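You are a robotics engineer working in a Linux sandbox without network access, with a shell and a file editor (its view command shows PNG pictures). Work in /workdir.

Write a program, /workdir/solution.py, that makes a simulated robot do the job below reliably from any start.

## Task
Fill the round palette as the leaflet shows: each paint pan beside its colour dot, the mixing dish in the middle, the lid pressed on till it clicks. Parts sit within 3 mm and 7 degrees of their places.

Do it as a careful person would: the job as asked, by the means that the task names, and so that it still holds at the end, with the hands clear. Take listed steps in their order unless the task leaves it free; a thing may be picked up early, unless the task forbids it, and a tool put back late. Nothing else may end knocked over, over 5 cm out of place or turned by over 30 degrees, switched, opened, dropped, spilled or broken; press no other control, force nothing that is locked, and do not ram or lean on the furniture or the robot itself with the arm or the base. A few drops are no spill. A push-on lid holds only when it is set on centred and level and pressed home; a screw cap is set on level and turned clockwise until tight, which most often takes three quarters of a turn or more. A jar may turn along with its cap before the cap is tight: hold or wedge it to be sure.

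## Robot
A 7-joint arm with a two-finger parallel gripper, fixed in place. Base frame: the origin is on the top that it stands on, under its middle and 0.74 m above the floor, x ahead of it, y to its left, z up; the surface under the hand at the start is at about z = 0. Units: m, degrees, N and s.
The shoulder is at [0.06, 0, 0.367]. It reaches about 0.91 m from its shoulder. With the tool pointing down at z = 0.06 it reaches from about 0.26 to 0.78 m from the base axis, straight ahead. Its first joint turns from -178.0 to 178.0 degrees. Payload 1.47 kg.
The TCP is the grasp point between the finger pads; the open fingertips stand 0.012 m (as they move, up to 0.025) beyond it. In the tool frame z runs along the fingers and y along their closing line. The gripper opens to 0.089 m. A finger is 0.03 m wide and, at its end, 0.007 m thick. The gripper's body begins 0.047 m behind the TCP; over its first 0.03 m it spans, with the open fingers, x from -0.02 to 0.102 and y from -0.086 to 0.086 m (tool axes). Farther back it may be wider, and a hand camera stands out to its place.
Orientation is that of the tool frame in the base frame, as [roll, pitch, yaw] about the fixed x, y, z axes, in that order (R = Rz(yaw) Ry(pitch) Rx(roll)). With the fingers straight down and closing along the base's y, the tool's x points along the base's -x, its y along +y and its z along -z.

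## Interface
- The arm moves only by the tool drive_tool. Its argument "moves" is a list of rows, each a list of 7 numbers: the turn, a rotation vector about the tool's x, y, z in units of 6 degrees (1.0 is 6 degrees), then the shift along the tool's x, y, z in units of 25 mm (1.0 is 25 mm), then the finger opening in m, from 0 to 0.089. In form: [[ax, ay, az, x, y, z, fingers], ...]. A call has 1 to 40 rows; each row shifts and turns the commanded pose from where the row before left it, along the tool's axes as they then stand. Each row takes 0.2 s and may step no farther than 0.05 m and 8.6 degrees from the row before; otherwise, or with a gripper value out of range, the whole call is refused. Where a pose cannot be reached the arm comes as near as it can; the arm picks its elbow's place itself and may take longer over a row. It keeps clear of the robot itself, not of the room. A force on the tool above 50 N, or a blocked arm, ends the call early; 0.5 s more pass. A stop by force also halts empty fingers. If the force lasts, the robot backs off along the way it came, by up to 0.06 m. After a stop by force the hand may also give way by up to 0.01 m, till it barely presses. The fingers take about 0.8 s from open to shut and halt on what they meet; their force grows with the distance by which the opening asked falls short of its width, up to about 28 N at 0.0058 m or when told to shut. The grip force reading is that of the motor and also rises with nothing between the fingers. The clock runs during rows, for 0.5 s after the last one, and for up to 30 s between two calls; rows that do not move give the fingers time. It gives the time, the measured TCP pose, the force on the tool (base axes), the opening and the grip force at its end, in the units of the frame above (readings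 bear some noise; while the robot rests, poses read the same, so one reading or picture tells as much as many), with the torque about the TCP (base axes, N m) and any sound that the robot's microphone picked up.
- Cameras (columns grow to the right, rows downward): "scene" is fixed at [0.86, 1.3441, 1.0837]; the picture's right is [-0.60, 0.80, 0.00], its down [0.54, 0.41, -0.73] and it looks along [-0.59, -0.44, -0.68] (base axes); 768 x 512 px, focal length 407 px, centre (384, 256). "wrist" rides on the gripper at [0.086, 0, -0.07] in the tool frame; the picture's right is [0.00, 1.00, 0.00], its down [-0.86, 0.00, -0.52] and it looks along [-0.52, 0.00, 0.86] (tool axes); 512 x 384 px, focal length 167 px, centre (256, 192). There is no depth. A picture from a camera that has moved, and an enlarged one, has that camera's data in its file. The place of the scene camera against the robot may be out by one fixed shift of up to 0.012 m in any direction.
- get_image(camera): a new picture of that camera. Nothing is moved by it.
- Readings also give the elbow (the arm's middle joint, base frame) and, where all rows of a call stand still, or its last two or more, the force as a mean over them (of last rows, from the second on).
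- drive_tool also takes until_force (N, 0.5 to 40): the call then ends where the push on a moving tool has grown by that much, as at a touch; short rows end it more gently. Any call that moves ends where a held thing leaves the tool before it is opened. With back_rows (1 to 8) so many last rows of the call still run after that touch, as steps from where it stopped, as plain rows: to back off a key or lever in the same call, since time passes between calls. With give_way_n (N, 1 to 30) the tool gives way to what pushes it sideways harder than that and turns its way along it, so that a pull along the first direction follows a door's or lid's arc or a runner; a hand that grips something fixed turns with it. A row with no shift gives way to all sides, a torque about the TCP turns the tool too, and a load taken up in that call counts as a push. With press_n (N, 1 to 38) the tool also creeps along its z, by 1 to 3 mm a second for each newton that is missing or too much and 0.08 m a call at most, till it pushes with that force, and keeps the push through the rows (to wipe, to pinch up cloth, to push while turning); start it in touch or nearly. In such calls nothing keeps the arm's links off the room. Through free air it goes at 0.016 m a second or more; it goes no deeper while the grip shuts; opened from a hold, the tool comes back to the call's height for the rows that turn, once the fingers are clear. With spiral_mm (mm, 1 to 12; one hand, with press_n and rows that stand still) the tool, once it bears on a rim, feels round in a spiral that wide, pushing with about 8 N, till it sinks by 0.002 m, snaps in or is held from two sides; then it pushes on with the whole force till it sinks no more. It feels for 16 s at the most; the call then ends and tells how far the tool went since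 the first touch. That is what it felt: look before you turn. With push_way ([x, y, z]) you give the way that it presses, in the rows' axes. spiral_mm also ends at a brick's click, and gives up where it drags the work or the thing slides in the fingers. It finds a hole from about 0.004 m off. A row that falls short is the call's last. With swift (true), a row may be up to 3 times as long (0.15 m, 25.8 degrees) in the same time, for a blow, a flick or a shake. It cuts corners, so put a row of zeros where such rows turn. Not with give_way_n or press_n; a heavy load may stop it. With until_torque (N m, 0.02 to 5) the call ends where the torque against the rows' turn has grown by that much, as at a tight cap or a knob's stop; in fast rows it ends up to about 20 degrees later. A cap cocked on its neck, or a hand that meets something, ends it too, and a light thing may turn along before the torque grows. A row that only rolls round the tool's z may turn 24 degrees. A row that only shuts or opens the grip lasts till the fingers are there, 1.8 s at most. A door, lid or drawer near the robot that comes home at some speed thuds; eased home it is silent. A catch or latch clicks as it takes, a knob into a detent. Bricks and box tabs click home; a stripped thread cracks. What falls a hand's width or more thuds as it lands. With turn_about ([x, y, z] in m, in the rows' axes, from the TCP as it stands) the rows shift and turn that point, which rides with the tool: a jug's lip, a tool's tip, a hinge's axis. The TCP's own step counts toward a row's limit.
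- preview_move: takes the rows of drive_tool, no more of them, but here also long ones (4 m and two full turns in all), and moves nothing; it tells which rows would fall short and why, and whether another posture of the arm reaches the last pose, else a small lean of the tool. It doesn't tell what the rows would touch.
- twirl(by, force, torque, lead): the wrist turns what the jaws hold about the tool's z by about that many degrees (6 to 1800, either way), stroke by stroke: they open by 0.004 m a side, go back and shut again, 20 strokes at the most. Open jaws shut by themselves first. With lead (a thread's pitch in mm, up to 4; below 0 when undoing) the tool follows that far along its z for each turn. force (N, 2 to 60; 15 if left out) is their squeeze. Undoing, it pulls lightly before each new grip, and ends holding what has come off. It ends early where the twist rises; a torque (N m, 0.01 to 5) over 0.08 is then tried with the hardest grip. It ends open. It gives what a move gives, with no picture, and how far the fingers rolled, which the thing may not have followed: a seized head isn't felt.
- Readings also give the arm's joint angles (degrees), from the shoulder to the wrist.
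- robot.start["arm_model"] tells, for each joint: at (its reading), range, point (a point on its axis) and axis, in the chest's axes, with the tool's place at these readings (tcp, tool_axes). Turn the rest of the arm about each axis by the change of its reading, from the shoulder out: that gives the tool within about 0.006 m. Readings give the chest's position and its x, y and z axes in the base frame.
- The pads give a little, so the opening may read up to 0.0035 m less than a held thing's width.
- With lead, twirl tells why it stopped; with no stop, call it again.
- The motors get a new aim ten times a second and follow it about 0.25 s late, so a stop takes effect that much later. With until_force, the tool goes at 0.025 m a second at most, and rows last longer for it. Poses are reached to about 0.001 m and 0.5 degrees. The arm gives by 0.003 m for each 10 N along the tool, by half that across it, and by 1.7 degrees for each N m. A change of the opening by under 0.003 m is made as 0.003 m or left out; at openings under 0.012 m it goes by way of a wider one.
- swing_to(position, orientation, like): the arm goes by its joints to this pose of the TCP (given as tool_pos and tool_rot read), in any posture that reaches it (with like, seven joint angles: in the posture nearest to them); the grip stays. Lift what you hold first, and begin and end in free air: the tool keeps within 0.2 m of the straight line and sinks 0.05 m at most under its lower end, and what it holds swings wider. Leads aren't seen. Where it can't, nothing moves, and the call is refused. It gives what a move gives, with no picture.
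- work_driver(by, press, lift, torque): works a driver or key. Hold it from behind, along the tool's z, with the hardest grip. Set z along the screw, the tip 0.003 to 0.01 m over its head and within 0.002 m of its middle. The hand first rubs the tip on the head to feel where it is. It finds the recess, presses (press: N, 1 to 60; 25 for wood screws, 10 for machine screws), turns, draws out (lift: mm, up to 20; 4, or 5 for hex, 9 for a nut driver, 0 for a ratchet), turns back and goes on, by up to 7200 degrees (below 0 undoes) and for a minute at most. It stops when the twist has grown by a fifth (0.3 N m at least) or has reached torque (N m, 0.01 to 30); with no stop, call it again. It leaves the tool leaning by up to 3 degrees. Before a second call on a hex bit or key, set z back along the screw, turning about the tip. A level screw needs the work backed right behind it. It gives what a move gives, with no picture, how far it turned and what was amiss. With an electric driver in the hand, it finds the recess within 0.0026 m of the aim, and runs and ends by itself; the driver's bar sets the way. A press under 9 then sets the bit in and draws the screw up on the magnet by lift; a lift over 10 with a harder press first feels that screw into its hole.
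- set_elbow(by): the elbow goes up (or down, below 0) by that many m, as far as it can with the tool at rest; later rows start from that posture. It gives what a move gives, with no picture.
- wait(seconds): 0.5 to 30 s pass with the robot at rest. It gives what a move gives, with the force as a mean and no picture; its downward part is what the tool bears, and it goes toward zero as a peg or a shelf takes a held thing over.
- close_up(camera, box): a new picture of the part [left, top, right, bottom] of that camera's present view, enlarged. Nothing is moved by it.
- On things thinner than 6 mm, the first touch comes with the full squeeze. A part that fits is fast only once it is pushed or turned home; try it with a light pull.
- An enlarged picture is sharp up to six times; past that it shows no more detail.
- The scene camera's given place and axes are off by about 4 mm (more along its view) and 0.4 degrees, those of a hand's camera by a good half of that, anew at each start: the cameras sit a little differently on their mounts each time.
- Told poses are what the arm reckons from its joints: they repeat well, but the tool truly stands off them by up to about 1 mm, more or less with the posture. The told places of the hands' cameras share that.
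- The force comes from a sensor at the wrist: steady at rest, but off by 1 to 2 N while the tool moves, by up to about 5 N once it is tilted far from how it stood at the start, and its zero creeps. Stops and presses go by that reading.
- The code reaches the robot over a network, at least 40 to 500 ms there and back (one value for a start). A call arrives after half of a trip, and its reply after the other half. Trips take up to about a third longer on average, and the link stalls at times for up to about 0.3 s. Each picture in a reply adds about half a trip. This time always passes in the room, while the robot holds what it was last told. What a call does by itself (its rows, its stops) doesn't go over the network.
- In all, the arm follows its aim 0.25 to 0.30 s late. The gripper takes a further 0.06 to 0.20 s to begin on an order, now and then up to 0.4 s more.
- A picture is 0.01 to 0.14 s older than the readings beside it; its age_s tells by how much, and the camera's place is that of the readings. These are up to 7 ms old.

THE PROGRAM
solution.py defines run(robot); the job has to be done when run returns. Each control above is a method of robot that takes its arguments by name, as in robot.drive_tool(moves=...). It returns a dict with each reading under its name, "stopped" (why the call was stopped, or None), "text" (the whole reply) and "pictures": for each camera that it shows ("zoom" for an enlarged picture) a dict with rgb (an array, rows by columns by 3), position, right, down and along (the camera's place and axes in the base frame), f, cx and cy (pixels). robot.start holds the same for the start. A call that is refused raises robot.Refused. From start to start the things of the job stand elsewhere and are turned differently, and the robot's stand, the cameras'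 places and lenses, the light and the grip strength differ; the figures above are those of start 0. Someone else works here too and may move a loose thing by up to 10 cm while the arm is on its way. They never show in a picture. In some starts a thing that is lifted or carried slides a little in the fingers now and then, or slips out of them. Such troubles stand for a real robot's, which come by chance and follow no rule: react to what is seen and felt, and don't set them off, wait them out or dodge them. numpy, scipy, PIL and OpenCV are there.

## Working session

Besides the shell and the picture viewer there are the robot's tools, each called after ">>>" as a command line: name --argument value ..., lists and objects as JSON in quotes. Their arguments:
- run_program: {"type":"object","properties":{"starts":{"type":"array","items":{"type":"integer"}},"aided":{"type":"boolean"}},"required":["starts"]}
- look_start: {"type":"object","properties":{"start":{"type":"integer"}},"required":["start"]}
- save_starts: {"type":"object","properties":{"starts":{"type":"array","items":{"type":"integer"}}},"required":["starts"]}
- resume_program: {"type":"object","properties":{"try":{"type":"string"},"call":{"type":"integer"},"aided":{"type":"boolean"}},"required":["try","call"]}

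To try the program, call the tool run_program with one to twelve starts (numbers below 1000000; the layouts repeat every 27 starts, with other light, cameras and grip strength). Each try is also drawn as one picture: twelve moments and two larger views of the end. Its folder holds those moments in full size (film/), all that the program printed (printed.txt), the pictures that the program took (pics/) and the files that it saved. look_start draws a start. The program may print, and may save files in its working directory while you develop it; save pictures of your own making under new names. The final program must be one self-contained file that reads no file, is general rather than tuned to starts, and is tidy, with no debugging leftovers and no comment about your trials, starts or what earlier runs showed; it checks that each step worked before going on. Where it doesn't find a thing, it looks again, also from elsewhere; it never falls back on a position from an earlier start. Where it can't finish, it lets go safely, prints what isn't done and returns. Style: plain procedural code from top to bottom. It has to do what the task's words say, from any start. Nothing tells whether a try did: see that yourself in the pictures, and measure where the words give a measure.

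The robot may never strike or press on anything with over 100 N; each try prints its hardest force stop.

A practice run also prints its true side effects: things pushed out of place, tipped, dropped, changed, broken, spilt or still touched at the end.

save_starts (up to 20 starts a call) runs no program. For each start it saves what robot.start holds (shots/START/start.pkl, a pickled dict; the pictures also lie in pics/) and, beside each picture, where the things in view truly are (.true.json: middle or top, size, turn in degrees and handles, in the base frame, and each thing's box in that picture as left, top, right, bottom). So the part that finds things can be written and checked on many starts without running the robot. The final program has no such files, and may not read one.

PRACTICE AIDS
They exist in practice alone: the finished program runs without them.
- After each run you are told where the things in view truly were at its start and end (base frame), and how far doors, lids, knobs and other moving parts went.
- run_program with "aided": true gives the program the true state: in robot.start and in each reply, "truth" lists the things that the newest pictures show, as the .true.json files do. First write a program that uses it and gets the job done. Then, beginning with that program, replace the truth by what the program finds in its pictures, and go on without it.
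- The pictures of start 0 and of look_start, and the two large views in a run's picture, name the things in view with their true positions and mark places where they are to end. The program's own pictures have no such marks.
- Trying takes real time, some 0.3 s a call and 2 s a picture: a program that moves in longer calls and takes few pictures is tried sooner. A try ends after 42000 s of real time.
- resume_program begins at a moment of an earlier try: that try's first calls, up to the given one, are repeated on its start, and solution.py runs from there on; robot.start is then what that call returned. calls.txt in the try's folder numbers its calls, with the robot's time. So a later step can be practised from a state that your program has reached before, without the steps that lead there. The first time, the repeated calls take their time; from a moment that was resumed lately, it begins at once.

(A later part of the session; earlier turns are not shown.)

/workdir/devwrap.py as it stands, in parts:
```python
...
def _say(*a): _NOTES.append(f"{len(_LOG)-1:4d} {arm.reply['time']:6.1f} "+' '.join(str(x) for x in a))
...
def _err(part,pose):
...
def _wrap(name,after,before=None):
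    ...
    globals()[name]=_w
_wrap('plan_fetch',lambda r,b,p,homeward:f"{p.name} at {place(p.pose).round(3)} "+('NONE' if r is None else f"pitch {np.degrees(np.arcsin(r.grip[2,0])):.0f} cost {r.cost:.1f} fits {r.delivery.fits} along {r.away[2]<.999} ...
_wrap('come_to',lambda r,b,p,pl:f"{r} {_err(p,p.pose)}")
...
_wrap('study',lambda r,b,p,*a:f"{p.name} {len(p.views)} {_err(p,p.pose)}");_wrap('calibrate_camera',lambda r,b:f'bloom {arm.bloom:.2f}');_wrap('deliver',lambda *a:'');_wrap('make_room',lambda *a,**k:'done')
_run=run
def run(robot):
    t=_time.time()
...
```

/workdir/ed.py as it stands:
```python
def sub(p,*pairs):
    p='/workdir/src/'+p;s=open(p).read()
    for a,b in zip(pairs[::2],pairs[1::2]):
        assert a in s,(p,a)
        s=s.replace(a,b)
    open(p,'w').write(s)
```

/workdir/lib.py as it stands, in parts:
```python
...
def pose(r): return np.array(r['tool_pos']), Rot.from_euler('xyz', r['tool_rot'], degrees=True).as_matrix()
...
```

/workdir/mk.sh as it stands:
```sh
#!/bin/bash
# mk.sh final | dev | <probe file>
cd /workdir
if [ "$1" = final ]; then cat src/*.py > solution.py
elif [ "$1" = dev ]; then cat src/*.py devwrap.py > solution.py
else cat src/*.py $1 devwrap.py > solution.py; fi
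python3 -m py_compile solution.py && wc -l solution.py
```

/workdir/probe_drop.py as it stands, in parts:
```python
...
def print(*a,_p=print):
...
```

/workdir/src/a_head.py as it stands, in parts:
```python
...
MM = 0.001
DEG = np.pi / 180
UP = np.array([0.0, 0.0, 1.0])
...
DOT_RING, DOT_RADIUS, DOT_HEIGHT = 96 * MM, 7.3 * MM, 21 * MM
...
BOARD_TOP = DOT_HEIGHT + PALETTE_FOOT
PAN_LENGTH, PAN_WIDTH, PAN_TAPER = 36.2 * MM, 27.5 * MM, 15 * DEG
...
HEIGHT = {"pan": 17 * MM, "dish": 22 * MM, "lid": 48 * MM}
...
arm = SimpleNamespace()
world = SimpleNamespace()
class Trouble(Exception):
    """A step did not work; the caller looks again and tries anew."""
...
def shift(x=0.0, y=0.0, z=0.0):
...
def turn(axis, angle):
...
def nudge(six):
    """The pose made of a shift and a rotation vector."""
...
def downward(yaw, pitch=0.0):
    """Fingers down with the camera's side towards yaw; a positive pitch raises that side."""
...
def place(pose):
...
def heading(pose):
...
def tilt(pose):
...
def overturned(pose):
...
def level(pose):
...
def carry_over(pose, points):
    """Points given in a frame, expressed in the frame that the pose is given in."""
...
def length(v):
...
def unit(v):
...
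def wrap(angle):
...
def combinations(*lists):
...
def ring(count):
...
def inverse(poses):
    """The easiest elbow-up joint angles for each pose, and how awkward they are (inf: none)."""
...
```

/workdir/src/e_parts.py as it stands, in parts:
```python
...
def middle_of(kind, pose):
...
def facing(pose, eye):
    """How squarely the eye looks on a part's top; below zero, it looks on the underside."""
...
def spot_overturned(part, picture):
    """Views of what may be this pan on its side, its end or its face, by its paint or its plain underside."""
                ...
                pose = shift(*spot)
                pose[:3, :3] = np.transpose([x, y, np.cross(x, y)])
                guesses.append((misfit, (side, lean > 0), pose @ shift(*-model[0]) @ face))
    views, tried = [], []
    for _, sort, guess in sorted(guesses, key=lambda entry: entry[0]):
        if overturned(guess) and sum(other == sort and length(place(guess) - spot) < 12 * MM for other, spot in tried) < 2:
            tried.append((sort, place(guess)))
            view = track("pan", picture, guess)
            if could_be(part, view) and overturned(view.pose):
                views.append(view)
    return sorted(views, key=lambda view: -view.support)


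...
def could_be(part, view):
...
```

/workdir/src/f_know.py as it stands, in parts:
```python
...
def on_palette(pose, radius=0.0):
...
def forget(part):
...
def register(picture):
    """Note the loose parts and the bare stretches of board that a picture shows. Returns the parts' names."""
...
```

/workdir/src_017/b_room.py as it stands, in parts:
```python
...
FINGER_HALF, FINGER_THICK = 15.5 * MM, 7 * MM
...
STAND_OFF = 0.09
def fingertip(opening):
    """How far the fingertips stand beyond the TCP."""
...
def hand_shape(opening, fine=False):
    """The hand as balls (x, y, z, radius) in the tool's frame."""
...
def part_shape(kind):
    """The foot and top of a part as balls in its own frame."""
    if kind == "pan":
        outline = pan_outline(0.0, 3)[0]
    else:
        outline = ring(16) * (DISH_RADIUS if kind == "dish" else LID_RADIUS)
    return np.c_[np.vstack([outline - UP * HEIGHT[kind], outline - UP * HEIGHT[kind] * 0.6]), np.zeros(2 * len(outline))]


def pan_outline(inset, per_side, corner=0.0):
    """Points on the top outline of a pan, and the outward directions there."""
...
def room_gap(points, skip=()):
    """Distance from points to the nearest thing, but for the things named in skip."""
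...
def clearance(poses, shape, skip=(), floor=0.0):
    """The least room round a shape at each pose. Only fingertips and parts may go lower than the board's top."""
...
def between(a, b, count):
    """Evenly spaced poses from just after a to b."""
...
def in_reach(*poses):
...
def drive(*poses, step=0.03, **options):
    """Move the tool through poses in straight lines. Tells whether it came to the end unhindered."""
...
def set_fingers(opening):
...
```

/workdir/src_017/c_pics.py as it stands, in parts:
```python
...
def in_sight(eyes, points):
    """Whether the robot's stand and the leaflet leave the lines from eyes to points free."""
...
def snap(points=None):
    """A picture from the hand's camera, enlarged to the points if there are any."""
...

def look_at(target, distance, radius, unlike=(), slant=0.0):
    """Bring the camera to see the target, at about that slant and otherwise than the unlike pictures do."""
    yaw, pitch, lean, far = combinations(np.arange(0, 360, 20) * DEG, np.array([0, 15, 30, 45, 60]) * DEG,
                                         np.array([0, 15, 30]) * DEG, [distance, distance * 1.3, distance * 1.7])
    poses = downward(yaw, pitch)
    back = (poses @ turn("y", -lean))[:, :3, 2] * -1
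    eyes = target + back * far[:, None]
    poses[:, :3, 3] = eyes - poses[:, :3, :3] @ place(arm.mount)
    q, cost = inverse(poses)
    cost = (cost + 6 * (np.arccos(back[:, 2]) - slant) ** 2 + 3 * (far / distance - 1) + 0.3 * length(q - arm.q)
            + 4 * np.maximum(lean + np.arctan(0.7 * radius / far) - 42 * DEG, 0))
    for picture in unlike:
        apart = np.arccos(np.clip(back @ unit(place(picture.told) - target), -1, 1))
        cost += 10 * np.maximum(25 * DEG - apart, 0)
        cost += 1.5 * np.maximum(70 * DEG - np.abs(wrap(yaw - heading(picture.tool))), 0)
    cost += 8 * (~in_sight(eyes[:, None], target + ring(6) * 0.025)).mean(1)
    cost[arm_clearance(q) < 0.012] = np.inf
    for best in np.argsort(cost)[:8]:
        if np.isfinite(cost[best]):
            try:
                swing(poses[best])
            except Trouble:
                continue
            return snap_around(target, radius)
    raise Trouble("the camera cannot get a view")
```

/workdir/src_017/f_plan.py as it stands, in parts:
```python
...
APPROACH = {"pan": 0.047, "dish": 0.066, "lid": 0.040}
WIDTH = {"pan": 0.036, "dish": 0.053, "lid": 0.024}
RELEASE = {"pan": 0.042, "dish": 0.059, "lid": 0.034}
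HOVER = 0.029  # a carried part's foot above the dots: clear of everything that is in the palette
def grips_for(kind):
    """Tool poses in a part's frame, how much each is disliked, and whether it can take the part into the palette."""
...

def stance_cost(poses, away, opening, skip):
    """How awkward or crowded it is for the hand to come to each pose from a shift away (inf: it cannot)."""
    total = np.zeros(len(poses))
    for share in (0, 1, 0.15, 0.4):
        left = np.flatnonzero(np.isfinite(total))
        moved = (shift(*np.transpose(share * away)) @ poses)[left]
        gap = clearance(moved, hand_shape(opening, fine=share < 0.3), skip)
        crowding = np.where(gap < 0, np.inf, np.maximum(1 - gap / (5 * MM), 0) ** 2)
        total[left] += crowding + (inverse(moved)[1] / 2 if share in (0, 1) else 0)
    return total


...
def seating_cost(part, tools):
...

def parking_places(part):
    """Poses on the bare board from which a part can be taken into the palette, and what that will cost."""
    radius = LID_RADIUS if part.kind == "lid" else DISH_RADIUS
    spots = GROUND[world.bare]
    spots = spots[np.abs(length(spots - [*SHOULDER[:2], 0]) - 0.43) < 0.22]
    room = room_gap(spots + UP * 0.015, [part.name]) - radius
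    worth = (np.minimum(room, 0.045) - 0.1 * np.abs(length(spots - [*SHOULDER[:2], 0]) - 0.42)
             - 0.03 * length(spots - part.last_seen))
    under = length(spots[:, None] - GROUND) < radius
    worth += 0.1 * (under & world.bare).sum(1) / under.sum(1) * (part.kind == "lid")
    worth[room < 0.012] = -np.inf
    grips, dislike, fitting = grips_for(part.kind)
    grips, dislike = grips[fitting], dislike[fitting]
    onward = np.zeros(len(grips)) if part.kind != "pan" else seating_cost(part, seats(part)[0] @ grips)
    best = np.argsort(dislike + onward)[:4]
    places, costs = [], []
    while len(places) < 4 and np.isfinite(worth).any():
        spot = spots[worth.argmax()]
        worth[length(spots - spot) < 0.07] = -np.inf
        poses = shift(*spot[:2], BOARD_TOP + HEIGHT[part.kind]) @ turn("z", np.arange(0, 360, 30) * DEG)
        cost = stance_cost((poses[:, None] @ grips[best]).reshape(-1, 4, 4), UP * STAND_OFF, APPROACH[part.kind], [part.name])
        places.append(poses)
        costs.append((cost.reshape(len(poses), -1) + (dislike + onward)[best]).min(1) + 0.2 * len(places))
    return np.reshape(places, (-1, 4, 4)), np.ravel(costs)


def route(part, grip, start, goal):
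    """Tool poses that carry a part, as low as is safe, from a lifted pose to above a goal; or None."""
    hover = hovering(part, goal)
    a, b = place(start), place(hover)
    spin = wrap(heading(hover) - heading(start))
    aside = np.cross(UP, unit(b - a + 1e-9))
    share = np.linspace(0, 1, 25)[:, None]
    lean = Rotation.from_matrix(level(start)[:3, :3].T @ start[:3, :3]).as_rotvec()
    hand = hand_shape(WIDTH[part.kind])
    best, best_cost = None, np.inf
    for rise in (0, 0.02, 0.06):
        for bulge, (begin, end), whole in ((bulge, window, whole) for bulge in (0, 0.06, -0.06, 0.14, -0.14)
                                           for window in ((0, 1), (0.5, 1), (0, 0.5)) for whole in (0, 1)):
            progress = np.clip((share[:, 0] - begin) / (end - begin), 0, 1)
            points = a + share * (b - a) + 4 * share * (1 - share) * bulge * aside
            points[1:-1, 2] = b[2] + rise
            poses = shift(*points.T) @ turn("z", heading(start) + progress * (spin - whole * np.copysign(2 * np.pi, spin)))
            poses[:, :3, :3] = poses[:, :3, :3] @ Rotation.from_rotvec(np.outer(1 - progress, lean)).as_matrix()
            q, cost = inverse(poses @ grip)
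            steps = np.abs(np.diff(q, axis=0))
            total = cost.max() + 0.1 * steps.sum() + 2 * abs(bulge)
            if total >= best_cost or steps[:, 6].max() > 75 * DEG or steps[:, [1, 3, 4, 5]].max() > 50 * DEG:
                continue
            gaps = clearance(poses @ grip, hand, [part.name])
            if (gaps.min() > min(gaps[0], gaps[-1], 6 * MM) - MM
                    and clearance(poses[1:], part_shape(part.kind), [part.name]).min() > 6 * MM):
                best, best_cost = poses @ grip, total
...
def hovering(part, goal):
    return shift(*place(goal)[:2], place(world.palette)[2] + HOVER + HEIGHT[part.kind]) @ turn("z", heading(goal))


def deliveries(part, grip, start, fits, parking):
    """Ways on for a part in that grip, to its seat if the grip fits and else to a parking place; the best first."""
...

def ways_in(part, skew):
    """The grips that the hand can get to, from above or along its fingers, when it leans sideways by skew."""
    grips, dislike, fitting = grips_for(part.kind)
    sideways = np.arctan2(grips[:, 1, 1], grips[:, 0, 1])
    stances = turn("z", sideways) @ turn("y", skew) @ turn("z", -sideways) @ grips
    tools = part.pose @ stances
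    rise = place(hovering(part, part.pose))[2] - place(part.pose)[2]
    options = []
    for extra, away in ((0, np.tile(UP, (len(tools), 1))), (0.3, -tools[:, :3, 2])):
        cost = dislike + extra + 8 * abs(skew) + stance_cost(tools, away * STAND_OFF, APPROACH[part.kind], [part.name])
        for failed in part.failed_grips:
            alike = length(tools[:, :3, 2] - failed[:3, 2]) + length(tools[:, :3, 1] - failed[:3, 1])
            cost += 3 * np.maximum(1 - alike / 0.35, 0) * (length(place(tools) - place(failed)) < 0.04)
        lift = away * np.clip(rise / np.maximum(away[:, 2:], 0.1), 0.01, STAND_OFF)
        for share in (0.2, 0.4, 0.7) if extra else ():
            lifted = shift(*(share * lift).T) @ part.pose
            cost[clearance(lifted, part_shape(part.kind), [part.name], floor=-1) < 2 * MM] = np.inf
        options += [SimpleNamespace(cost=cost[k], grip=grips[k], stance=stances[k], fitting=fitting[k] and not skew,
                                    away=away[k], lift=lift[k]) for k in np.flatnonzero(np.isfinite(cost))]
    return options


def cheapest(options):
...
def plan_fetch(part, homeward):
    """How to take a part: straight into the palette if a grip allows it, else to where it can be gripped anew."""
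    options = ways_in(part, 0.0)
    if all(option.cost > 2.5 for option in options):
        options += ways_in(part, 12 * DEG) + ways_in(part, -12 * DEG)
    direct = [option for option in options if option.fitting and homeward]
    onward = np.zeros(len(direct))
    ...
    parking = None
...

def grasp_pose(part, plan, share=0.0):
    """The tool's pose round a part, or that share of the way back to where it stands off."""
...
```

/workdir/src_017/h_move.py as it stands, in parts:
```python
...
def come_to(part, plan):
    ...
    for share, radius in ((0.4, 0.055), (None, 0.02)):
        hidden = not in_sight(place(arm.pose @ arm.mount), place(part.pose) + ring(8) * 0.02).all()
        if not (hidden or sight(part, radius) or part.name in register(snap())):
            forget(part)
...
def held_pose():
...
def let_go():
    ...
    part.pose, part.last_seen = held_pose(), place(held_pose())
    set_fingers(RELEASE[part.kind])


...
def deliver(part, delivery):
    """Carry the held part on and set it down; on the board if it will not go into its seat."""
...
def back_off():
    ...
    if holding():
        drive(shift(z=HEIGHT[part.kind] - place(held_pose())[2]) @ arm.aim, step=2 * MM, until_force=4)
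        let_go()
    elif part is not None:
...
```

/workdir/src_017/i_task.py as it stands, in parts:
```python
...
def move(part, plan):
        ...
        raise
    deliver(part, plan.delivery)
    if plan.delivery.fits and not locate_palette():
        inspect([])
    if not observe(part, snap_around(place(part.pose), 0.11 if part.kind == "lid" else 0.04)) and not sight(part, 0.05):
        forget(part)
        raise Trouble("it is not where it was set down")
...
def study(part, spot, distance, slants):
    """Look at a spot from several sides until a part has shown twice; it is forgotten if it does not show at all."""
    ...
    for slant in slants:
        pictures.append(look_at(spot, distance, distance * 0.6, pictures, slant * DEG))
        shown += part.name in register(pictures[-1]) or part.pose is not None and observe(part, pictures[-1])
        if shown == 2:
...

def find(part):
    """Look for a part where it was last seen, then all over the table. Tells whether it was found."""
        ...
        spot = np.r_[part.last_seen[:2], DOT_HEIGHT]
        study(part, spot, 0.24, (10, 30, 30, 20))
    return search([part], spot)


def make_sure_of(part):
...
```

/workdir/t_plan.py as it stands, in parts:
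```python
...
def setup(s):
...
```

```bash
cd /workdir && cat > e1.py <<'E'
from ed import sub
sub('b_room.py',
'''    """The foot and top of a part as balls in its own frame."""
''','''    """The sides of a part as balls in its own frame."""
''',
'''    return np.c_[np.vstack([outline - UP * HEIGHT[kind], outline - UP * HEIGHT[kind] * 0.6]), np.zeros(2 * len(outline))]
''','''    points = np.vstack([outline - UP * HEIGHT[kind] * share for share in (1, 0.6, 0.4 if kind == "lid" else 0)])
    return np.c_[points, np.zeros(len(points))]


def lowest(pose, shape):
    return (carry_over(pose, shape[:, :3])[..., 2] - shape[:, 3]).min(-1)
''')
sub('c_pics.py',
'''def look_at(target, distance, radius, unlike=(), slant=0.0):
    """Bring the camera to see the target, at about that slant and otherwise than the unlike pictures do."""
    yaw, pitch, lean, far = combinations(np.arange(0, 360, 20) * DEG, np.array([0, 15, 30, 45, 60]) * DEG,
                                         np.array([0, 15, 30]) * DEG, [distance, distance * 1.3, distance * 1.7])
''','''def look_at(target, distance, radius, unlike=(), slant=0.0, side=UP):
    """Bring the camera to see a target's side, at about that slant and otherwise than the unlike pictures do."""
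    pitches = np.arange(-30 if slant > 40 * DEG else 0, 61, 15) * DEG
    yaw, pitch, lean, far = combinations(np.arange(0, 360, 20) * DEG, pitches, np.array([0, 15, 30]) * DEG,
                                         [distance, distance * 1.3, distance * 1.7])
''',
'''            + 4 * np.maximum(lean + np.arctan(0.7 * radius / far) - 42 * DEG, 0))
''','''            + 4 * np.maximum(lean + np.arctan(0.7 * radius / far) - 42 * DEG, 0) + 30 * np.maximum(0.5 - back @ side, 0))
''')
sub('e_parts.py',
'''            if could_be(part, view) and overturned(view.pose):
                views.append(view)
    return sorted(views, key=lambda view: -view.support)
''','''            if could_be(part, view) and overturned(view.pose) and unrest(view.pose) < 35 * DEG and not any(
                    length(other.pose - view.pose).max() < 0.1 and length(place(other.pose - view.pose)) < 0.01
                    for other in views):
                views.append(view)
    return sorted(views, key=lambda view: unrest(view.pose) - view.support)


def unrest(pose):
    """How far a pan is turned from lying flat on one of its faces."""
    normals = np.vstack([pan_outline(0.0, 1)[1], UP, -UP])
    return np.arccos(min((normals @ -pose[2, :3]).max(), 1))
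''')
sub('f_plan.py',
'''def stance_cost(''','''def turnings(part):
    """Ways to roll an overturned pan towards upright by pitching the hand, or else just to move it.

    Each is a set of grips like that of grips_for, and the pan's pose over the ground when it is let go.
    """
    on_end = abs(part.pose[2, 1]) > 0.7
    body, hand = part_shape("pan"), np.vstack([hand_shape(WIDTH["pan"]), hand_shape(APPROACH["pan"])])
    # The pads bear on the narrow end or, where the ends cannot be had, beside the wide one.
    across, height = combinations(np.linspace(-1, 1, 7), np.linspace(-HEIGHT["pan"], 0, 7))
    bearing = np.stack([0 * across, PAN_LENGTH / 2 - (across + 1) * 3 * MM, height] if on_end else
                       [across * 8 * MM, 0 * across, height], 1)
    aside, deep = combinations(np.arange(-16, 17) * MM, np.arange(-8, 17) * MM)
    for flip in np.array([0, np.pi]) + on_end * np.pi / 2:
        middle = shift(z=-HEIGHT["pan"] / 2) @ turn("z", flip)
        up = (part.pose @ middle)[2]
        rolled = np.arctan2(-up[0], up[2]) % (2 * np.pi) / DEG
        steps = [(25, 0)] if rolled < 130 else [(90, 0), (102, 0.3)] if rolled < 220 else []
        for left, extra in steps + [(90 * round(rolled / 90), 5)]:
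            stand = np.linalg.inv(middle @ turn("y", -left * DEG))
            stand = shift(z=-lowest(stand, body)) @ stand
            grips, dislike = [], []
            for pitch in np.arange(-45, 68 - max(rolled - left, 15), 7.5):
                tools = (middle @ turn("y", -rolled * DEG) @ downward(0.0, pitch * DEG)
                         @ shift(aside, 0, deep - fingertip(WIDTH["pan"])))
                x, _, z = carry_over(np.linalg.inv(tools), bearing).T
                bite = ((np.abs(x) < FINGER_HALF - MM) & (z < fingertip(WIDTH["pan"]) - MM)).mean(0)
                room = np.minimum(lowest(part.pose @ tools, hand) - lowest(part.pose, body), lowest(stand @ tools, hand))
                worth = bite * (room > 2 * MM) + np.minimum(room, 5 * MM)
                if worth.max() > 0.2:
                    grips.append(tools[worth.argmax()])
                    dislike.append(extra + 2 * (1 - worth.max()))
            if grips:
                yield (np.array(grips), np.array(dislike), np.zeros(len(grips), bool)), stand


def stance_cost(''',
'''def parking_places(part):
    """Poses on the bare board from which a part can be taken into the palette, and what that will cost."""
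''','''def free_spots(part):
    """Up to four spots on the bare board with room for a part and the hand; the best first."""
''',
'''    worth[room < 0.012] = -np.inf
    grips, dislike, fitting = grips_for(part.kind)
''','''    worth[room < 0.012] = -np.inf
    chosen = []
    while len(chosen) < 4 and np.isfinite(worth).any():
        chosen.append(spots[worth.argmax()])
        worth[length(spots - chosen[-1]) < 0.07] = -np.inf
    return np.reshape(chosen, (-1, 3))


def poses_at(spots, stand):
    """A part's poses when it stands like that on the spots, turned every way; and how far down the list each spot is."""
    rank, yaw = combinations(np.arange(len(spots)), np.arange(0, 360, 30) * DEG)
    return shift(*spots[rank].T) @ turn("z", yaw) @ stand, 0.2 * (rank + 1)


def parking_places(part):
    """Poses on the bare board from which a part can be taken into the palette, and what that will cost."""
    grips, dislike, fitting = grips_for(part.kind)
''',
'''    places, costs = [], []
    while len(places) < 4 and np.isfinite(worth).any():
        spot = spots[worth.argmax()]
        worth[length(spots - spot) < 0.07] = -np.inf
        poses = shift(*spot[:2], BOARD_TOP + HEIGHT[part.kind]) @ turn("z", np.arange(0, 360, 30) * DEG)
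        cost = stance_cost((poses[:, None] @ grips[best]).reshape(-1, 4, 4), UP * STAND_OFF, APPROACH[part.kind], [part.name])
        places.append(poses)
        costs.append((cost.reshape(len(poses), -1) + (dislike + onward)[best]).min(1) + 0.2 * len(places))
    return np.reshape(places, (-1, 4, 4)), np.ravel(costs)
''','''    poses, rank = poses_at(free_spots(part), shift(z=HEIGHT[part.kind]))
    cost = stance_cost((poses[:, None] @ grips[best]).reshape(-1, 4, 4), UP * STAND_OFF, APPROACH[part.kind], [part.name])
    return poses, (cost.reshape(len(poses), len(best)) + (dislike + onward)[best]).min(1) + rank
''',
'''    spin = wrap(heading(hover) - heading(start))
''','''    up = start[:3, :3] @ goal[2, :3]
    lean = unit(np.cross(up, UP) + 1e-12) * np.arccos(np.clip(up[2], -1, 1))
    spin = heading(goal @ np.linalg.inv(nudge(np.r_[0, 0, 0, lean]) @ start))
''',
'''    lean = Rotation.from_matrix(level(start)[:3, :3].T @ start[:3, :3]).as_rotvec()
''','',
'''            poses = shift(*points.T) @ turn("z", heading(start) + progress * (spin - whole * np.copysign(2 * np.pi, spin)))
            poses[:, :3, :3] = poses[:, :3, :3] @ Rotation.from_rotvec(np.outer(1 - progress, lean)).as_matrix()
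''','''            poses = shift(*points.T) @ turn("z", progress * (spin - whole * np.copysign(2 * np.pi, spin)))
            poses[:, :3, :3] = poses[:, :3, :3] @ Rotation.from_rotvec(np.outer(progress, lean)).as_matrix() @ start[:3, :3]
''',
'''    hover = hovering(part, goal)
    a, b = place(start), place(hover)
''','''    a, b = place(start), place(hovering(part, goal))
''',
'''    return shift(*place(goal)[:2], place(world.palette)[2] + HOVER + HEIGHT[part.kind]) @ turn("z", heading(goal))
''','''    return shift(z=place(world.palette)[2] + HOVER + HEIGHT[part.kind] - place(goal)[2]) @ goal
''',
'''def ways_in(part, skew):
    """The grips that the hand can get to, from above or along its fingers, when it leans sideways by skew."""
    grips, dislike, fitting = grips_for(part.kind)
''','''def ways_in(part, grips, dislike, fitting, skew=0.0):
    """The grips that the hand can get to, from above or along its fingers, when it leans sideways by skew."""
''',
'''    options = ways_in(part, 0.0)
    if all(option.cost > 2.5 for option in options):
        options += ways_in(part, 12 * DEG) + ways_in(part, -12 * DEG)
''','''    if overturned(part.pose):
        return plan_turning(part)
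    grips = grips_for(part.kind)
    options = ways_in(part, *grips)
    if all(option.cost > 2.5 for option in options):
        options += ways_in(part, *grips, 12 * DEG) + ways_in(part, *grips, -12 * DEG)
''',
'''def grasp_pose(''','''def plan_turning(part):
    spots = free_spots(part)
    options = [(plan.cost, plan, stand) for grips, stand in turnings(part) for plan in ways_in(part, *grips)]
    for _, plan, stand in cheapest(options)[:24]:
        for delivery in deliveries(part, plan.grip, shift(*plan.lift) @ part.pose, False, poses_at(spots, stand)):
            plan.delivery = delivery
            return plan
    return None


def grasp_pose(''')
sub('h_move.py',
'''        hidden = not in_sight(place(arm.pose @ arm.mount), place(part.pose) + ring(8) * 0.02).all()
''','''        eye = place(arm.pose @ arm.mount)
        hidden = abs(facing(part.pose, eye)) < 0.5 or not in_sight(eye, place(part.pose) + ring(8) * 0.02).all()
''',
'''    set_fingers(RELEASE[part.kind])
''','''    set_fingers(RELEASE[part.kind] + 0.01 * (tilt(part.pose) > 20 * DEG))
''',
'''        drive(shift(z=HEIGHT[part.kind] - place(held_pose())[2]) @ arm.aim, step=2 * MM, until_force=4)
''','''        drive(shift(z=-lowest(held_pose(), part_shape(part.kind))) @ arm.aim, step=2 * MM, until_force=4)
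''')
sub('i_task.py',
'''    deliver(part, plan.delivery)
''','''    deliver(part, plan.delivery)
    if tilt(part.pose) > 20 * DEG:
        forget(part)  # it tips over on its next face
        return
''',
'''        pictures.append(look_at(spot, distance, distance * 0.6, pictures, slant * DEG))
        shown +=''','''        side = UP
        if part.pose is not None and overturned(part.pose):
            side, slant = (-part.pose[:3, 2], slant) if tilt(part.pose) > 120 * DEG else (part.pose[:3, 2], 50)
        pictures.append(look_at(spot, distance, distance * 0.6, pictures, slant * DEG, side))
        shown +=''',
'''def find(part):''','''def find_overturned(part, spot):
    """Look round a spot, mostly from low down, for a pan that has fallen over. Close looks have to bear it out."""
    pictures = []
    for slant in (20, 55, 55, 55, 55, 30, 55, 55):
        if len(part.views) > 1:
            return
        pictures.append(look_at(spot, 0.22, 0.13, pictures, slant * DEG))
        register(pictures[-1])
        for view in spot_overturned(part, pictures[-1])[:2]:
            if len(part.views) < 2:
                part.pose, part.views = view.pose, [view]
                study(part, middle_of("pan", view.pose), 0.17, (15, 35, 25, 30))
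                if len(part.views) < 2 or on_palette(part.pose, -0.02) and middle_of("pan", part.pose)[2] < DOT_HEIGHT:
                    forget(part)
                    part.last_seen = spot


def find(part):''',
'''        study(part, spot, 0.24, (10, 30, 30, 20))
''','''        study(part, spot, 0.24, (10, 30, 30, 20))
        if part.kind == "pan":
            find_overturned(part, spot)
''')
E
python3 e1.py && ./mk.sh dev && cat t_plan.py | head -50
```

```text
1842 solution.py
from dev import *
g=boot();globals().update(g)
import re
def layout(s):
    "true layout from saved starts and runs"
    T=truth_of(s)
    for f in glob.glob('runs/*_start*/log.pkl'):
        if int(re.search(r'start(\d+)',f).group(1))%27==s and int(f[5:8])>=11 and int(f[5:8])<=13:
            L=pickle.load(open(f,'rb'))
            for e in L:
                for n,t in e.get('T',{}).items(): T.setdefault(n,t)
    return T
def setup(s):
    T=layout(s)
    lid=T['clear palette lid']
    if 'round palette' in T: c=T['round palette']['centre'];yaw=T['round palette']['yaw']
    else:
        d=pickle.load(open(f'shots/{s}/start.pkl','rb'));note(d);p=spot_palette(read_picture(d['pictures']['wrist']))
        if p is None: c=[.444,.023];yaw=-135
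        else: c=place(p);yaw=round((heading(p)/DEG-90)/45)*45
    B=shift(c[0],c[1],0)@turn('z',yaw*DEG)
    world.palette=B@shift(z=DOT_HEIGHT)@turn('z',90*DEG)
    world.leaflet=SimpleNamespace(pose=B@shift(-.003,.182),slope=60*DEG,half_width=.214,depth=.16)
    world.parts={}
    for n in [*PAINTS,'dish','lid']:
        kind='pan' if n in PAINTS else n
        t=T.get({'dish':'mixing dish','lid':'clear palette lid'}.get(n,n+' paint pan'))
        if t is None:
            xy={'orange':(.225,-.11,-20),'green':(.29,-.11,-20),'grey':(.355,-.11,-8),'purple':(.155,-.11,-8)}[n]
            pose=B@shift(xy[0],xy[1],.026)@turn('z',xy[2]*DEG)
        else:
            l=carry_over(np.linalg.inv(B),np.array([t['centre']]))[0];out=np.array([np.sign(l[0]),0,0]) if abs(l[0])-.395>abs(l[1])-.165 else np.array([0,np.sign(l[1]),0])
            ax=np.cross(UP,B[:3,:3]@out)
            pose=shift(*t['centre'])@nudge(np.r_[0,0,0,ax*t['tilt']*DEG])@turn('z',t['yaw']*DEG)@shift(z=HEIGHT[kind]/2-.0005*(kind=='pan'))
        world.parts[n]=SimpleNamespace(name=n,kind=kind,pose=pose,views=[],last_seen=place(pose),seated=False,failed_grips=[])
    l=carry_over(np.linalg.inv(B),GROUND);world.bare=(abs(l[:,0])<.365)&(abs(l[:,1])<.135)
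    return B
def pitch_of(grip): return round(np.degrees(np.arcsin(grip[2,0])))
def solve():
    out=[]
    for p in world.parts.values():
        txt=p.name[:3]
        for k in range(4):
            pl=plan_fetch(p,True)
            if pl is None: txt+=' FAIL';p.pose=seats(p)[0];break
            if np.abs(pl.stance-pl.grip).max()>1e-3: txt+='~'
            txt+=f"{'' if pl.delivery.fits else '*'}{pitch_of(pl.grip)}{'/' if pl.away[2]<.999 else ''}"+(f"({pl.cost:.1f})" if pl.cost>2.5 else '')+' '
            p.pose=pl.delivery.goal;p.last_seen=place(p.pose)
            if pl.delivery.fits: break
        else: txt+='LOOP'
```

```bash
cd /workdir && cat > t_turn.py <<'E'
import re
src=open('t_plan.py').read().split('def solve')[0];exec(src)
rng=np.random.default_rng(int(sys.argv[1]))
N=np.vstack([pan_outline(0.0,1)[1],UP]);names=['narrow','side','wide','side2','upside']
def lying(k,xy,z,yaw):
    R=np.eye(4);R[:3,:3]=Rotation.align_vectors([[0,0,-1]],[N[k]])[0].as_matrix() if k<4 else turn('y',np.pi)[:3,:3]
    P=turn('z',yaw)@R@shift(z=.0085);return shift(*xy,z-lowest(P,part_shape('pan')))@P
for s in map(int,sys.argv[2:]):
    B=setup(s)
    for k in (0,1,2,3,4,4,4):
        part=world.parts['red'];keep=part.pose
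        onpal=k==4 and rng.random()<.4
        while True:
            xy=carry_over(B,np.array([[rng.uniform(-.3,.3),rng.uniform(-.13,.13),0]]))[0]
            if onpal: xy=place(world.palette)+np.r_[rng.uniform(-.05,.05,2),0];break
            if room_gap(np.array([[*xy[:2],.02]]),['red'])[0]>.026: break
        part.pose=lying(k,xy[:2],.026 if onpal else BOARD_TOP,rng.uniform(-3,3));part.last_seen=place(part.pose)
        txt=f"{s} {names[k]:6s} {'pal' if onpal else '   '} r{length(xy[:2]):.2f}:";t=time.time()
        for _ in range(4):
            pl=plan_fetch(part,True)
            if pl is None: txt+=' NONE';break
            tool=grasp_pose(part,pl);end=pl.delivery.goal@pl.grip
            P=lambda T:round(np.degrees(np.arcsin(T[2,0])))
            txt+=f" [{P(tool)}>{P(end)} c{pl.cost:.1f}{'/' if pl.away[2]<.999 else ''} t{tilt(pl.delivery.goal)/DEG:.0f}]"
            G=pl.delivery.goal
            if tilt(G)<.6: break
            k2=(N@-G[2,:3]).argmax();ax=np.cross(G[:3,:3]@N[k2],-UP);R=nudge(np.r_[0,0,0,unit(ax+1e-12)*np.arcsin(min(length(ax),1))])
            Q=G.copy();Q[:3,:3]=R[:3,:3]@G[:3,:3];part.pose=shift(z=BOARD_TOP-lowest(Q,part_shape('pan')))@Q
        print(txt,f"{time.time()-t:.1f}s");part.pose=keep
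E
OMP_NUM_THREADS=1 python3 t_turn.py 0 0 1 > o0.txt 2>&1 & OMP_NUM_THREADS=1 python3 t_turn.py 1 9 20 > o1.txt 2>&1; wait; cat o0.txt o1.txt
```

```text
0 narrow     r0.18: [45>45 c6.3/ t90] [-7>58 c0.0 t25] 1.0s
0 side       r0.58: [0>65 c1.3 t25] 0.4s
0 wide       r0.55: [-8>-8 c6.7 t90] [0>0 c6.1 t90] [0>0 c6.1 t90] [0>0 c6.1 t90] 4.8s
0 side2      r0.52: [0>65 c0.7 t25] 0.4s
0 upside     r0.32: NONE 0.4s
0 upside     r0.23: NONE 0.5s
0 upside pal r0.35: [-23>68 c1.1 t90] [0>65 c0.6 t25] 0.8s
1 narrow     r0.48: [0>65 c-0.0 t25] 0.5s
1 side       r0.27: [50>53 c8.1/ t90] [0>65 c0.6 t25] 1.0s
1 wide       r0.66: [0>65 c2.3 t25] 0.3s
1 side2      r0.40: [0>65 c0.8 t25] 0.4s
1 upside pal r0.51: [-23>68 c1.1 t90] [0>65 c0.6 t25] 1.0s
1 upside     r0.38: [-23>68 c1.2 t90] [0>65 c0.6 t25] 0.9s
1 upside     r0.72: [-23>68 c1.1 t90] [0>65 c0.6 t25] 0.8s
9 narrow     r0.68: [-15>50 c0.0 t25] 0.5s
9 side       r0.71: [0>65 c0.6 t25] 0.4s
9 wide       r0.61: [0>65 c1.4 t25] 0.4s
9 side2      r0.37: [-7>58 c3.4 t25] 0.4s
9 upside pal r0.41: [-22>68 c1.3 t90] [0>65 c0.6 t25] 0.9s
9 upside     r0.68: [-23>68 c1.1 t90] [0>65 c0.6 t25] 1.5s
9 upside     r0.70: [-22>68 c1.1 t90] [0>65 c0.6 t25] 1.0s
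20 narrow     r0.50: [0>65 c-0.0 t25] 0.4s
20 side       r0.43: [-14>50 c1.9 t25] 0.3s
20 wide       r0.47: [0>65 c1.4 t25] 0.3s
20 side2      r0.67: [0>65 c0.6 t25] 0.4s
20 upside pal r0.45: [-22>68 c1.1 t90] [0>65 c0.6 t25] 1.2s
20 upside     r0.67: [-15>63 c1.2 t102] [0>65 c0.6 t25] 1.1s
20 upside pal r0.45: [-22>68 c1.2 t90] [0>65 c0.6 t25] 1.0s
```

```bash
cd /workdir && cat > t_turn2.py <<'E'
import re
src=open('t_turn.py').read().split('for s in map')[0];exec(src)
s=0;B=setup(s)
print('pal',place(world.palette),'leaf',place(world.leaflet.pose),heading(world.leaflet.pose)/DEG)
for k in (0,1,2,3,4,4,4):
    part=world.parts['red'];keep=part.pose
    onpal=k==4 and rng.random()<.4
    while True:
        xy=carry_over(B,np.array([[rng.uniform(-.3,.3),rng.uniform(-.13,.13),0]]))[0]
        if onpal: xy=place(world.palette)+np.r_[rng.uniform(-.05,.05,2),0];break
        if room_gap(np.array([[*xy[:2],.02]]),['red'])[0]>.026: break
    part.pose=lying(k,xy[:2],.026 if onpal else BOARD_TOP,rng.uniform(-3,3));part.last_seen=place(part.pose)
    if k in(2,4) and not onpal:
        spots=free_spots(part);print(names[k],xy,'spots',spots[:,:2].round(2).tolist(),'gap',room_gap(np.array([[*xy[:2],.02]]),['red']))
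        for grips,stand in turnings(part):
            W=ways_in(part,*grips)
            P=lambda T:round(np.degrees(np.arcsin(T[2,0])))
            print('  t',round(tilt(stand)/DEG),[P(part.pose@x) for x in grips[0]],grips[1].round(1),'ways',[P(part.pose@w.stance) for w in W])
            goals,_=poses_at(spots,stand)
            print('     goals ok',[int(np.isfinite(seating_cost(part,goals@x)).sum()) for x in grips[0]])
    part.pose=keep
E
python3 t_turn2.py 0
```

```text
pal [ 0.373 -0.048  0.021] leaf [ 0.5038 -0.1746  0.    ] -135.0
wide [0.504  0.2212 0.    ] spots [[0.4, 0.12], [0.7, 0.1], [0.38, -0.22], [0.52, 0.24]] gap [0.0287]
  t 25 [0] [1.4] ways []
     goals ok [14]
  t 90 [-8, 0, 7] [6.4 6.1 6.4] ways [-8, 0, -8, 0]
     goals ok [46, 48, 48]
  t 90 [-8, 0, 7] [6.4 6.1 6.4] ways [7, 7]
     goals ok [46, 48, 48]
upside [ 0.2837 -0.1466  0.    ] spots [[0.4, 0.12], [0.38, -0.22], [0.7, 0.1], [0.52, -0.08]] gap [0.0271]
  t 90 [-45, -38, -30, -22] [1.4 1.1 1.1 1. ] ways []
     goals ok [33, 29, 24, 8]
  t 102 [-45, -38, -30, -22, -15] [1.5 1.2 1.2 1.2 1.1] ways []
     goals ok [39, 34, 33, 29, 9]
  t 180 [-45, -38, -30, -22, -15, -7, 0, 7, 15, 22, 30, 38, 45, 53] [6.2 5.9 5.9 5.8 5.7 5.6 5.6 5.6 5.7 5.8 5.9 5.9 5.9 5.9] ways []
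     goals ok [17, 32, 36, 36, 40, 44, 48, 48, 48, 44, 44, 39, 34, 33]
  t 90 [-45, -38, -30, -23] [1.4 1.1 1.1 1. ] ways []
     goals ok [33, 29, 24, 8]
  t 102 [-45, -38, -30, -23, -15] [1.5 1.2 1.2 1.2 1.1] ways []
     goals ok [39, 34, 33, 29, 9]
  t 180 [-45, -38, -30, -23, -15, -8, 0, 7, 15, 22, 30, 37, 45, 52] [6.2 5.9 5.9 5.8 5.7 5.6 5.6 5.6 5.7 5.8 5.9 5.9 5.9 5.9] ways []
     goals ok [17, 32, 36, 36, 40, 44, 48, 48, 48, 44, 44, 39, 34, 33]
upside [ 0.1573 -0.1634  0.    ] spots [[0.4, 0.12], [0.38, -0.22], [0.7, 0.1], [0.52, -0.08]] gap [0.0295]
  t 90 [-45, -38, -30, -22] [1.4 1.1 1.1 1. ] ways []
     goals ok [33, 29, 24, 8]
  t 102 [-45, -38, -30, -22, -15] [1.5 1.2 1.2 1.2 1.1] ways []
     goals ok [39, 34, 33, 29, 9]
  t 180 [-45, -38, -30, -22, -15, -7, 0, 7, 15, 22, 30, 38, 45, 53] [6.2 5.9 5.9 5.8 5.7 5.6 5.6 5.6 5.7 5.8 5.9 5.9 5.9 5.9] ways []
     goals ok [17, 32, 36, 36, 40, 44, 48, 48, 48, 44, 44, 39, 34, 33]
  t 90 [-45, -38, -30, -23] [1.4 1.1 1.1 1. ] ways []
     goals ok [33, 29, 24, 8]
  t 102 [-45, -38, -30, -23, -15] [1.5 1.2 1.2 1.2 1.1] ways []
     goals ok [39, 34, 33, 29, 9]
  t 180 [-45, -38, -30, -23, -15, -8, 0, 7, 15, 22, 30, 37, 45, 52] [6.2 5.9 5.9 5.8 5.7 5.6 5.6 5.6 5.7 5.8 5.9 5.9 5.9 5.9] ways []
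     goals ok [17, 32, 36, 36, 40, 44, 48, 48, 48, 44, 44, 39, 34, 33]
```

```bash
cd /workdir && cat > e1.py <<'E'
from ed import sub
sub('f_plan.py',
'def turnings(part):','def turnings(pose):',
'abs(part.pose[2, 1]) > 0.7','abs(pose[2, 1]) > 0.7',
'up = (part.pose @ middle)[2]','up = (pose @ middle)[2]',
'[(25, 0)] if rolled','[(25, 0), (38, 0.5)] if rolled',
'lowest(part.pose @ tools, hand) - lowest(part.pose, body)','lowest(pose @ tools, hand) - lowest(pose, body)',
'''                    dislike.append(extra + 2 * (1 - worth.max()))
''','''                    dislike.append(extra + 2 * (1 - worth.max()) + 0.06 * max(-30 - pitch, pitch + rolled - left - 55, 0))
''',
'''    spots = free_spots(part)
    options = [(plan.cost, plan, stand) for grips, stand in turnings(part) for plan in ways_in(part, *grips)]
    for _, plan, stand in cheapest(options)[:24]:
        for delivery in deliveries(part, plan.grip, shift(*plan.lift) @ part.pose, False, poses_at(spots, stand)):
''','''    """How to take an overturned pan, and where to let it go so that the next grip is to be had."""
    spots, options = free_spots(part), []
    for grips, stand in turnings(part.pose):
        goals, costs = poses_at(spots, stand)
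        plans = ways_in(part, *grips)
        if plans and overturned(stand):
            costs += np.min([dislike + stance_cost(goals @ grip, UP * STAND_OFF, APPROACH["pan"], [part.name])
                             for onward, _ in turnings(stand) for grip, dislike, _ in zip(*onward)], axis=0)
        options += [(plan.cost, plan, (goals, costs)) for plan in plans]
    for _, plan, parking in cheapest(options)[:24]:
        for delivery in deliveries(part, plan.grip, shift(*plan.lift) @ part.pose, False, parking):
''')
E
python3 e1.py; OMP_NUM_THREADS=1 python3 t_turn.py 0 0 1 23 > o0.txt 2>&1 & OMP_NUM_THREADS=1 python3 t_turn.py 2 9 20 16 > o1.txt 2>&1; wait; cat o0.txt o1.txt
```

```text
0 narrow     r0.18: [45>45 c6.3/ t90] [-15>50 c0.1 t25] 5.5s
0 side       r0.58: [-7>58 c1.9 t25] 3.3s
0 wide       r0.55: [-8>-8 c6.7 t90] [0>52 c1.8 t38] [0>52 c1.8 t38] [0>52 c1.8 t38] 5.2s
0 side2      r0.52: [-14>50 c1.0 t25] 3.4s
0 upside     r0.32: NONE 0.3s
0 upside     r0.23: NONE 0.3s
0 upside pal r0.35: [-23>55 c1.3 t102] [-14>50 c1.2 t25] 11.9s
1 narrow     r0.48: [-15>50 c0.1 t25] 3.7s
1 side       r0.27: [50>53 c8.1/ t90] [-14>50 c1.0 t25] 5.9s
1 wide       r0.66: [0>65 c2.9 t25] 0.4s
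1 side2      r0.40: [-14>50 c1.2 t25] 3.5s
1 upside pal r0.51: [-23>55 c1.3 t102] [-14>50 c1.0 t25] 12.4s
1 upside     r0.38: [-23>55 c1.4 t102] [-7>58 c1.0 t25] 13.7s
1 upside     r0.72: [-23>55 c1.3 t102] [-14>50 c1.0 t25] 10.6s
23 narrow     r0.52: [-15>50 c0.0 t25] 4.1s
23 side       r0.44: [0>52 c1.3 t38] [-14>50 c1.1 t25] 7.3s
23 wide       r0.63: [0>52 c1.8 t38] [0>52 c1.8 t38] [0>52 c1.8 t38] [0>52 c1.8 t38] 5.8s
23 side2      r0.36: [-7>44 c1.5 t38] [-14>50 c1.0 t25] 8.4s
23 upside pal r0.34: [-23>55 c1.3 t102] [-14>50 c1.0 t25] 13.3s
23 upside pal r0.42: [-22>55 c1.4 t102] [-14>50 c1.0 t25] 12.7s
23 upside pal r0.38: [-23>55 c1.3 t102] [-14>50 c1.0 t25] 12.8s
9 narrow     r0.53: [-15>50 c-0.0 t25] 3.4s
9 side       r0.66: [-7>58 c1.0 t25] 3.6s
9 wide       r0.55: [0>52 c1.8 t38] [0>52 c1.8 t38] [0>52 c1.8 t38] [0>52 c1.8 t38] 5.2s
9 side2      r0.61: [-14>50 c1.0 t25] 3.5s
9 upside     r0.49: [-22>55 c1.3 t102] [-14>50 c1.0 t25] 12.6s
9 upside pal r0.45: [-22>55 c1.5 t102] [-14>50 c1.0 t25] 14.0s
9 upside pal r0.46: [-23>55 c1.3 t102] [-14>50 c1.0 t25] 12.8s
20 narrow     r0.45: [-15>50 c-0.0 t25] 3.6s
20 side       r0.70: NONE 0.4s
20 wide       r0.58: [0>52 c2.4 t38] [0>52 c1.8 t38] [7>59 c2.2 t38] [0>52 c1.8 t38] 5.6s
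20 side2      r0.32: NONE 0.4s
20 upside pal r0.45: [-23>55 c1.3 t102] [-14>50 c1.0 t25] 12.9s
20 upside pal r0.45: [-23>55 c1.3 t102] [-14>50 c1.0 t25] 13.6s
20 upside     r0.61: [0>0 c5.7 t180] [-23>55 c1.2 t102] [-14>50 c1.0 t25] 17.4s
16 narrow     r0.67: [-15>50 c0.0 t25] 3.6s
16 side       r0.66: [-14>50 c1.0 t25] 3.6s
16 wide       r0.30: [0>52 c2.6 t38] [0>52 c1.8 t38] [0>52 c1.8 t38] [7>59 c2.2 t38] 5.9s
16 side2      r0.50: [-14>50 c1.1 t25] 3.3s
16 upside     r0.59: [-22>55 c1.2 t102] [-14>50 c1.0 t25] 12.0s
16 upside     r0.65: [-22>55 c1.3 t102] [-14>50 c1.0 t25] 12.1s
16 upside     r0.45: [-23>55 c1.6 t102] [0>52 c1.1 t38] [-14>50 c1.1 t25] 12.3s
```

```bash
cd /workdir && cat > probe_toss.py <<'E'

import sys as _s
_rng=np.random.default_rng();_dropped={}
_carry=carry
def carry(way,**options):
    p=arm.load
    if _s._getframe(1).f_code.co_name=='deliver' and len(way)>3 and _dropped.get(p.name,0)<(1 if p.kind=='pan' else 2):
        _dropped[p.name]=_dropped.get(p.name,0)+1
        if _rng.random()<(.45 if p.kind=='pan' else .9):
            k=max(1,int(len(way)*(_rng.uniform(.2,1.0) if p.kind!='lid' else _rng.uniform(.55,1.0))))
            _carry(way[:k])
            if p.kind=='pan':
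                for _ in range(40):
                    a=_rng.uniform(0,6.3);c=place(held_pose())
                    T=shift(*c+[0,0,.008])@nudge(np.r_[0,0,0,np.cos(a),np.sin(a),0]*_rng.uniform(62,85)*DEG)@shift(*-c)@arm.aim
                    W=between(arm.aim,T,8)
                    if clearance(W,hand_shape(.06),[p.name],floor=.035).min()>.004 and np.isfinite(inverse(W)[1]).all() and in_reach(T): _carry([T]);break
            set_fingers(arm.opening+.03);drive(arm.aim);snap()
            t=_TRUTH[{'dish':'mixing dish','lid':'clear palette lid'}.get(p.name,p.name+' paint pan')]
            _say('DROP',p.name,t['centre'],'tilt',t['tilt'],'z',t['foot_top_z'],'from palette',round(length((np.array(t['centre'])-place(world.palette))[:2])*1000))
            arm.load,p.last_seen=None,place(held_pose())
            raise Trouble('x')
    return _carry(way,**options)
def print(*a,_p=print):
    if not str(a[0]).endswith(': x'): _p(*a)
_search=search;_n=[0]
def search(parts,near):
    r=_search(parts,near)
    if not r:
        _n[0]+=1
        if _n[0]>2: raise RuntimeError('stop')
    return r
E
cat >> devwrap.py <<'E'
E
python3 - <<'E'
s=open('/workdir/devwrap.py').read()
s=s.replace("_run=run\n","_wrap('find_overturned',lambda r,b,p,s:f\"{p.name} {len(p.views)} calls {len(_LOG)-b} {_err(p,p.pose)}\" if len(_LOG)>b else '',lambda *a:len(_LOG))\n_run=run\n")
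s=s.replace("""f"pitch {np.degrees(np.arcsin(r.grip[2,0])):.0f} cost""","""f"pitch {np.degrees(np.arcsin((p.pose@r.grip)[2,0])):.0f} tilt {tilt(p.pose)/DEG:.0f}>{tilt(r.delivery.goal)/DEG:.0f} cost""")
open('/workdir/devwrap.py','w').write(s)
E
./mk.sh probe_toss.py
```

```text
1882 solution.py
```

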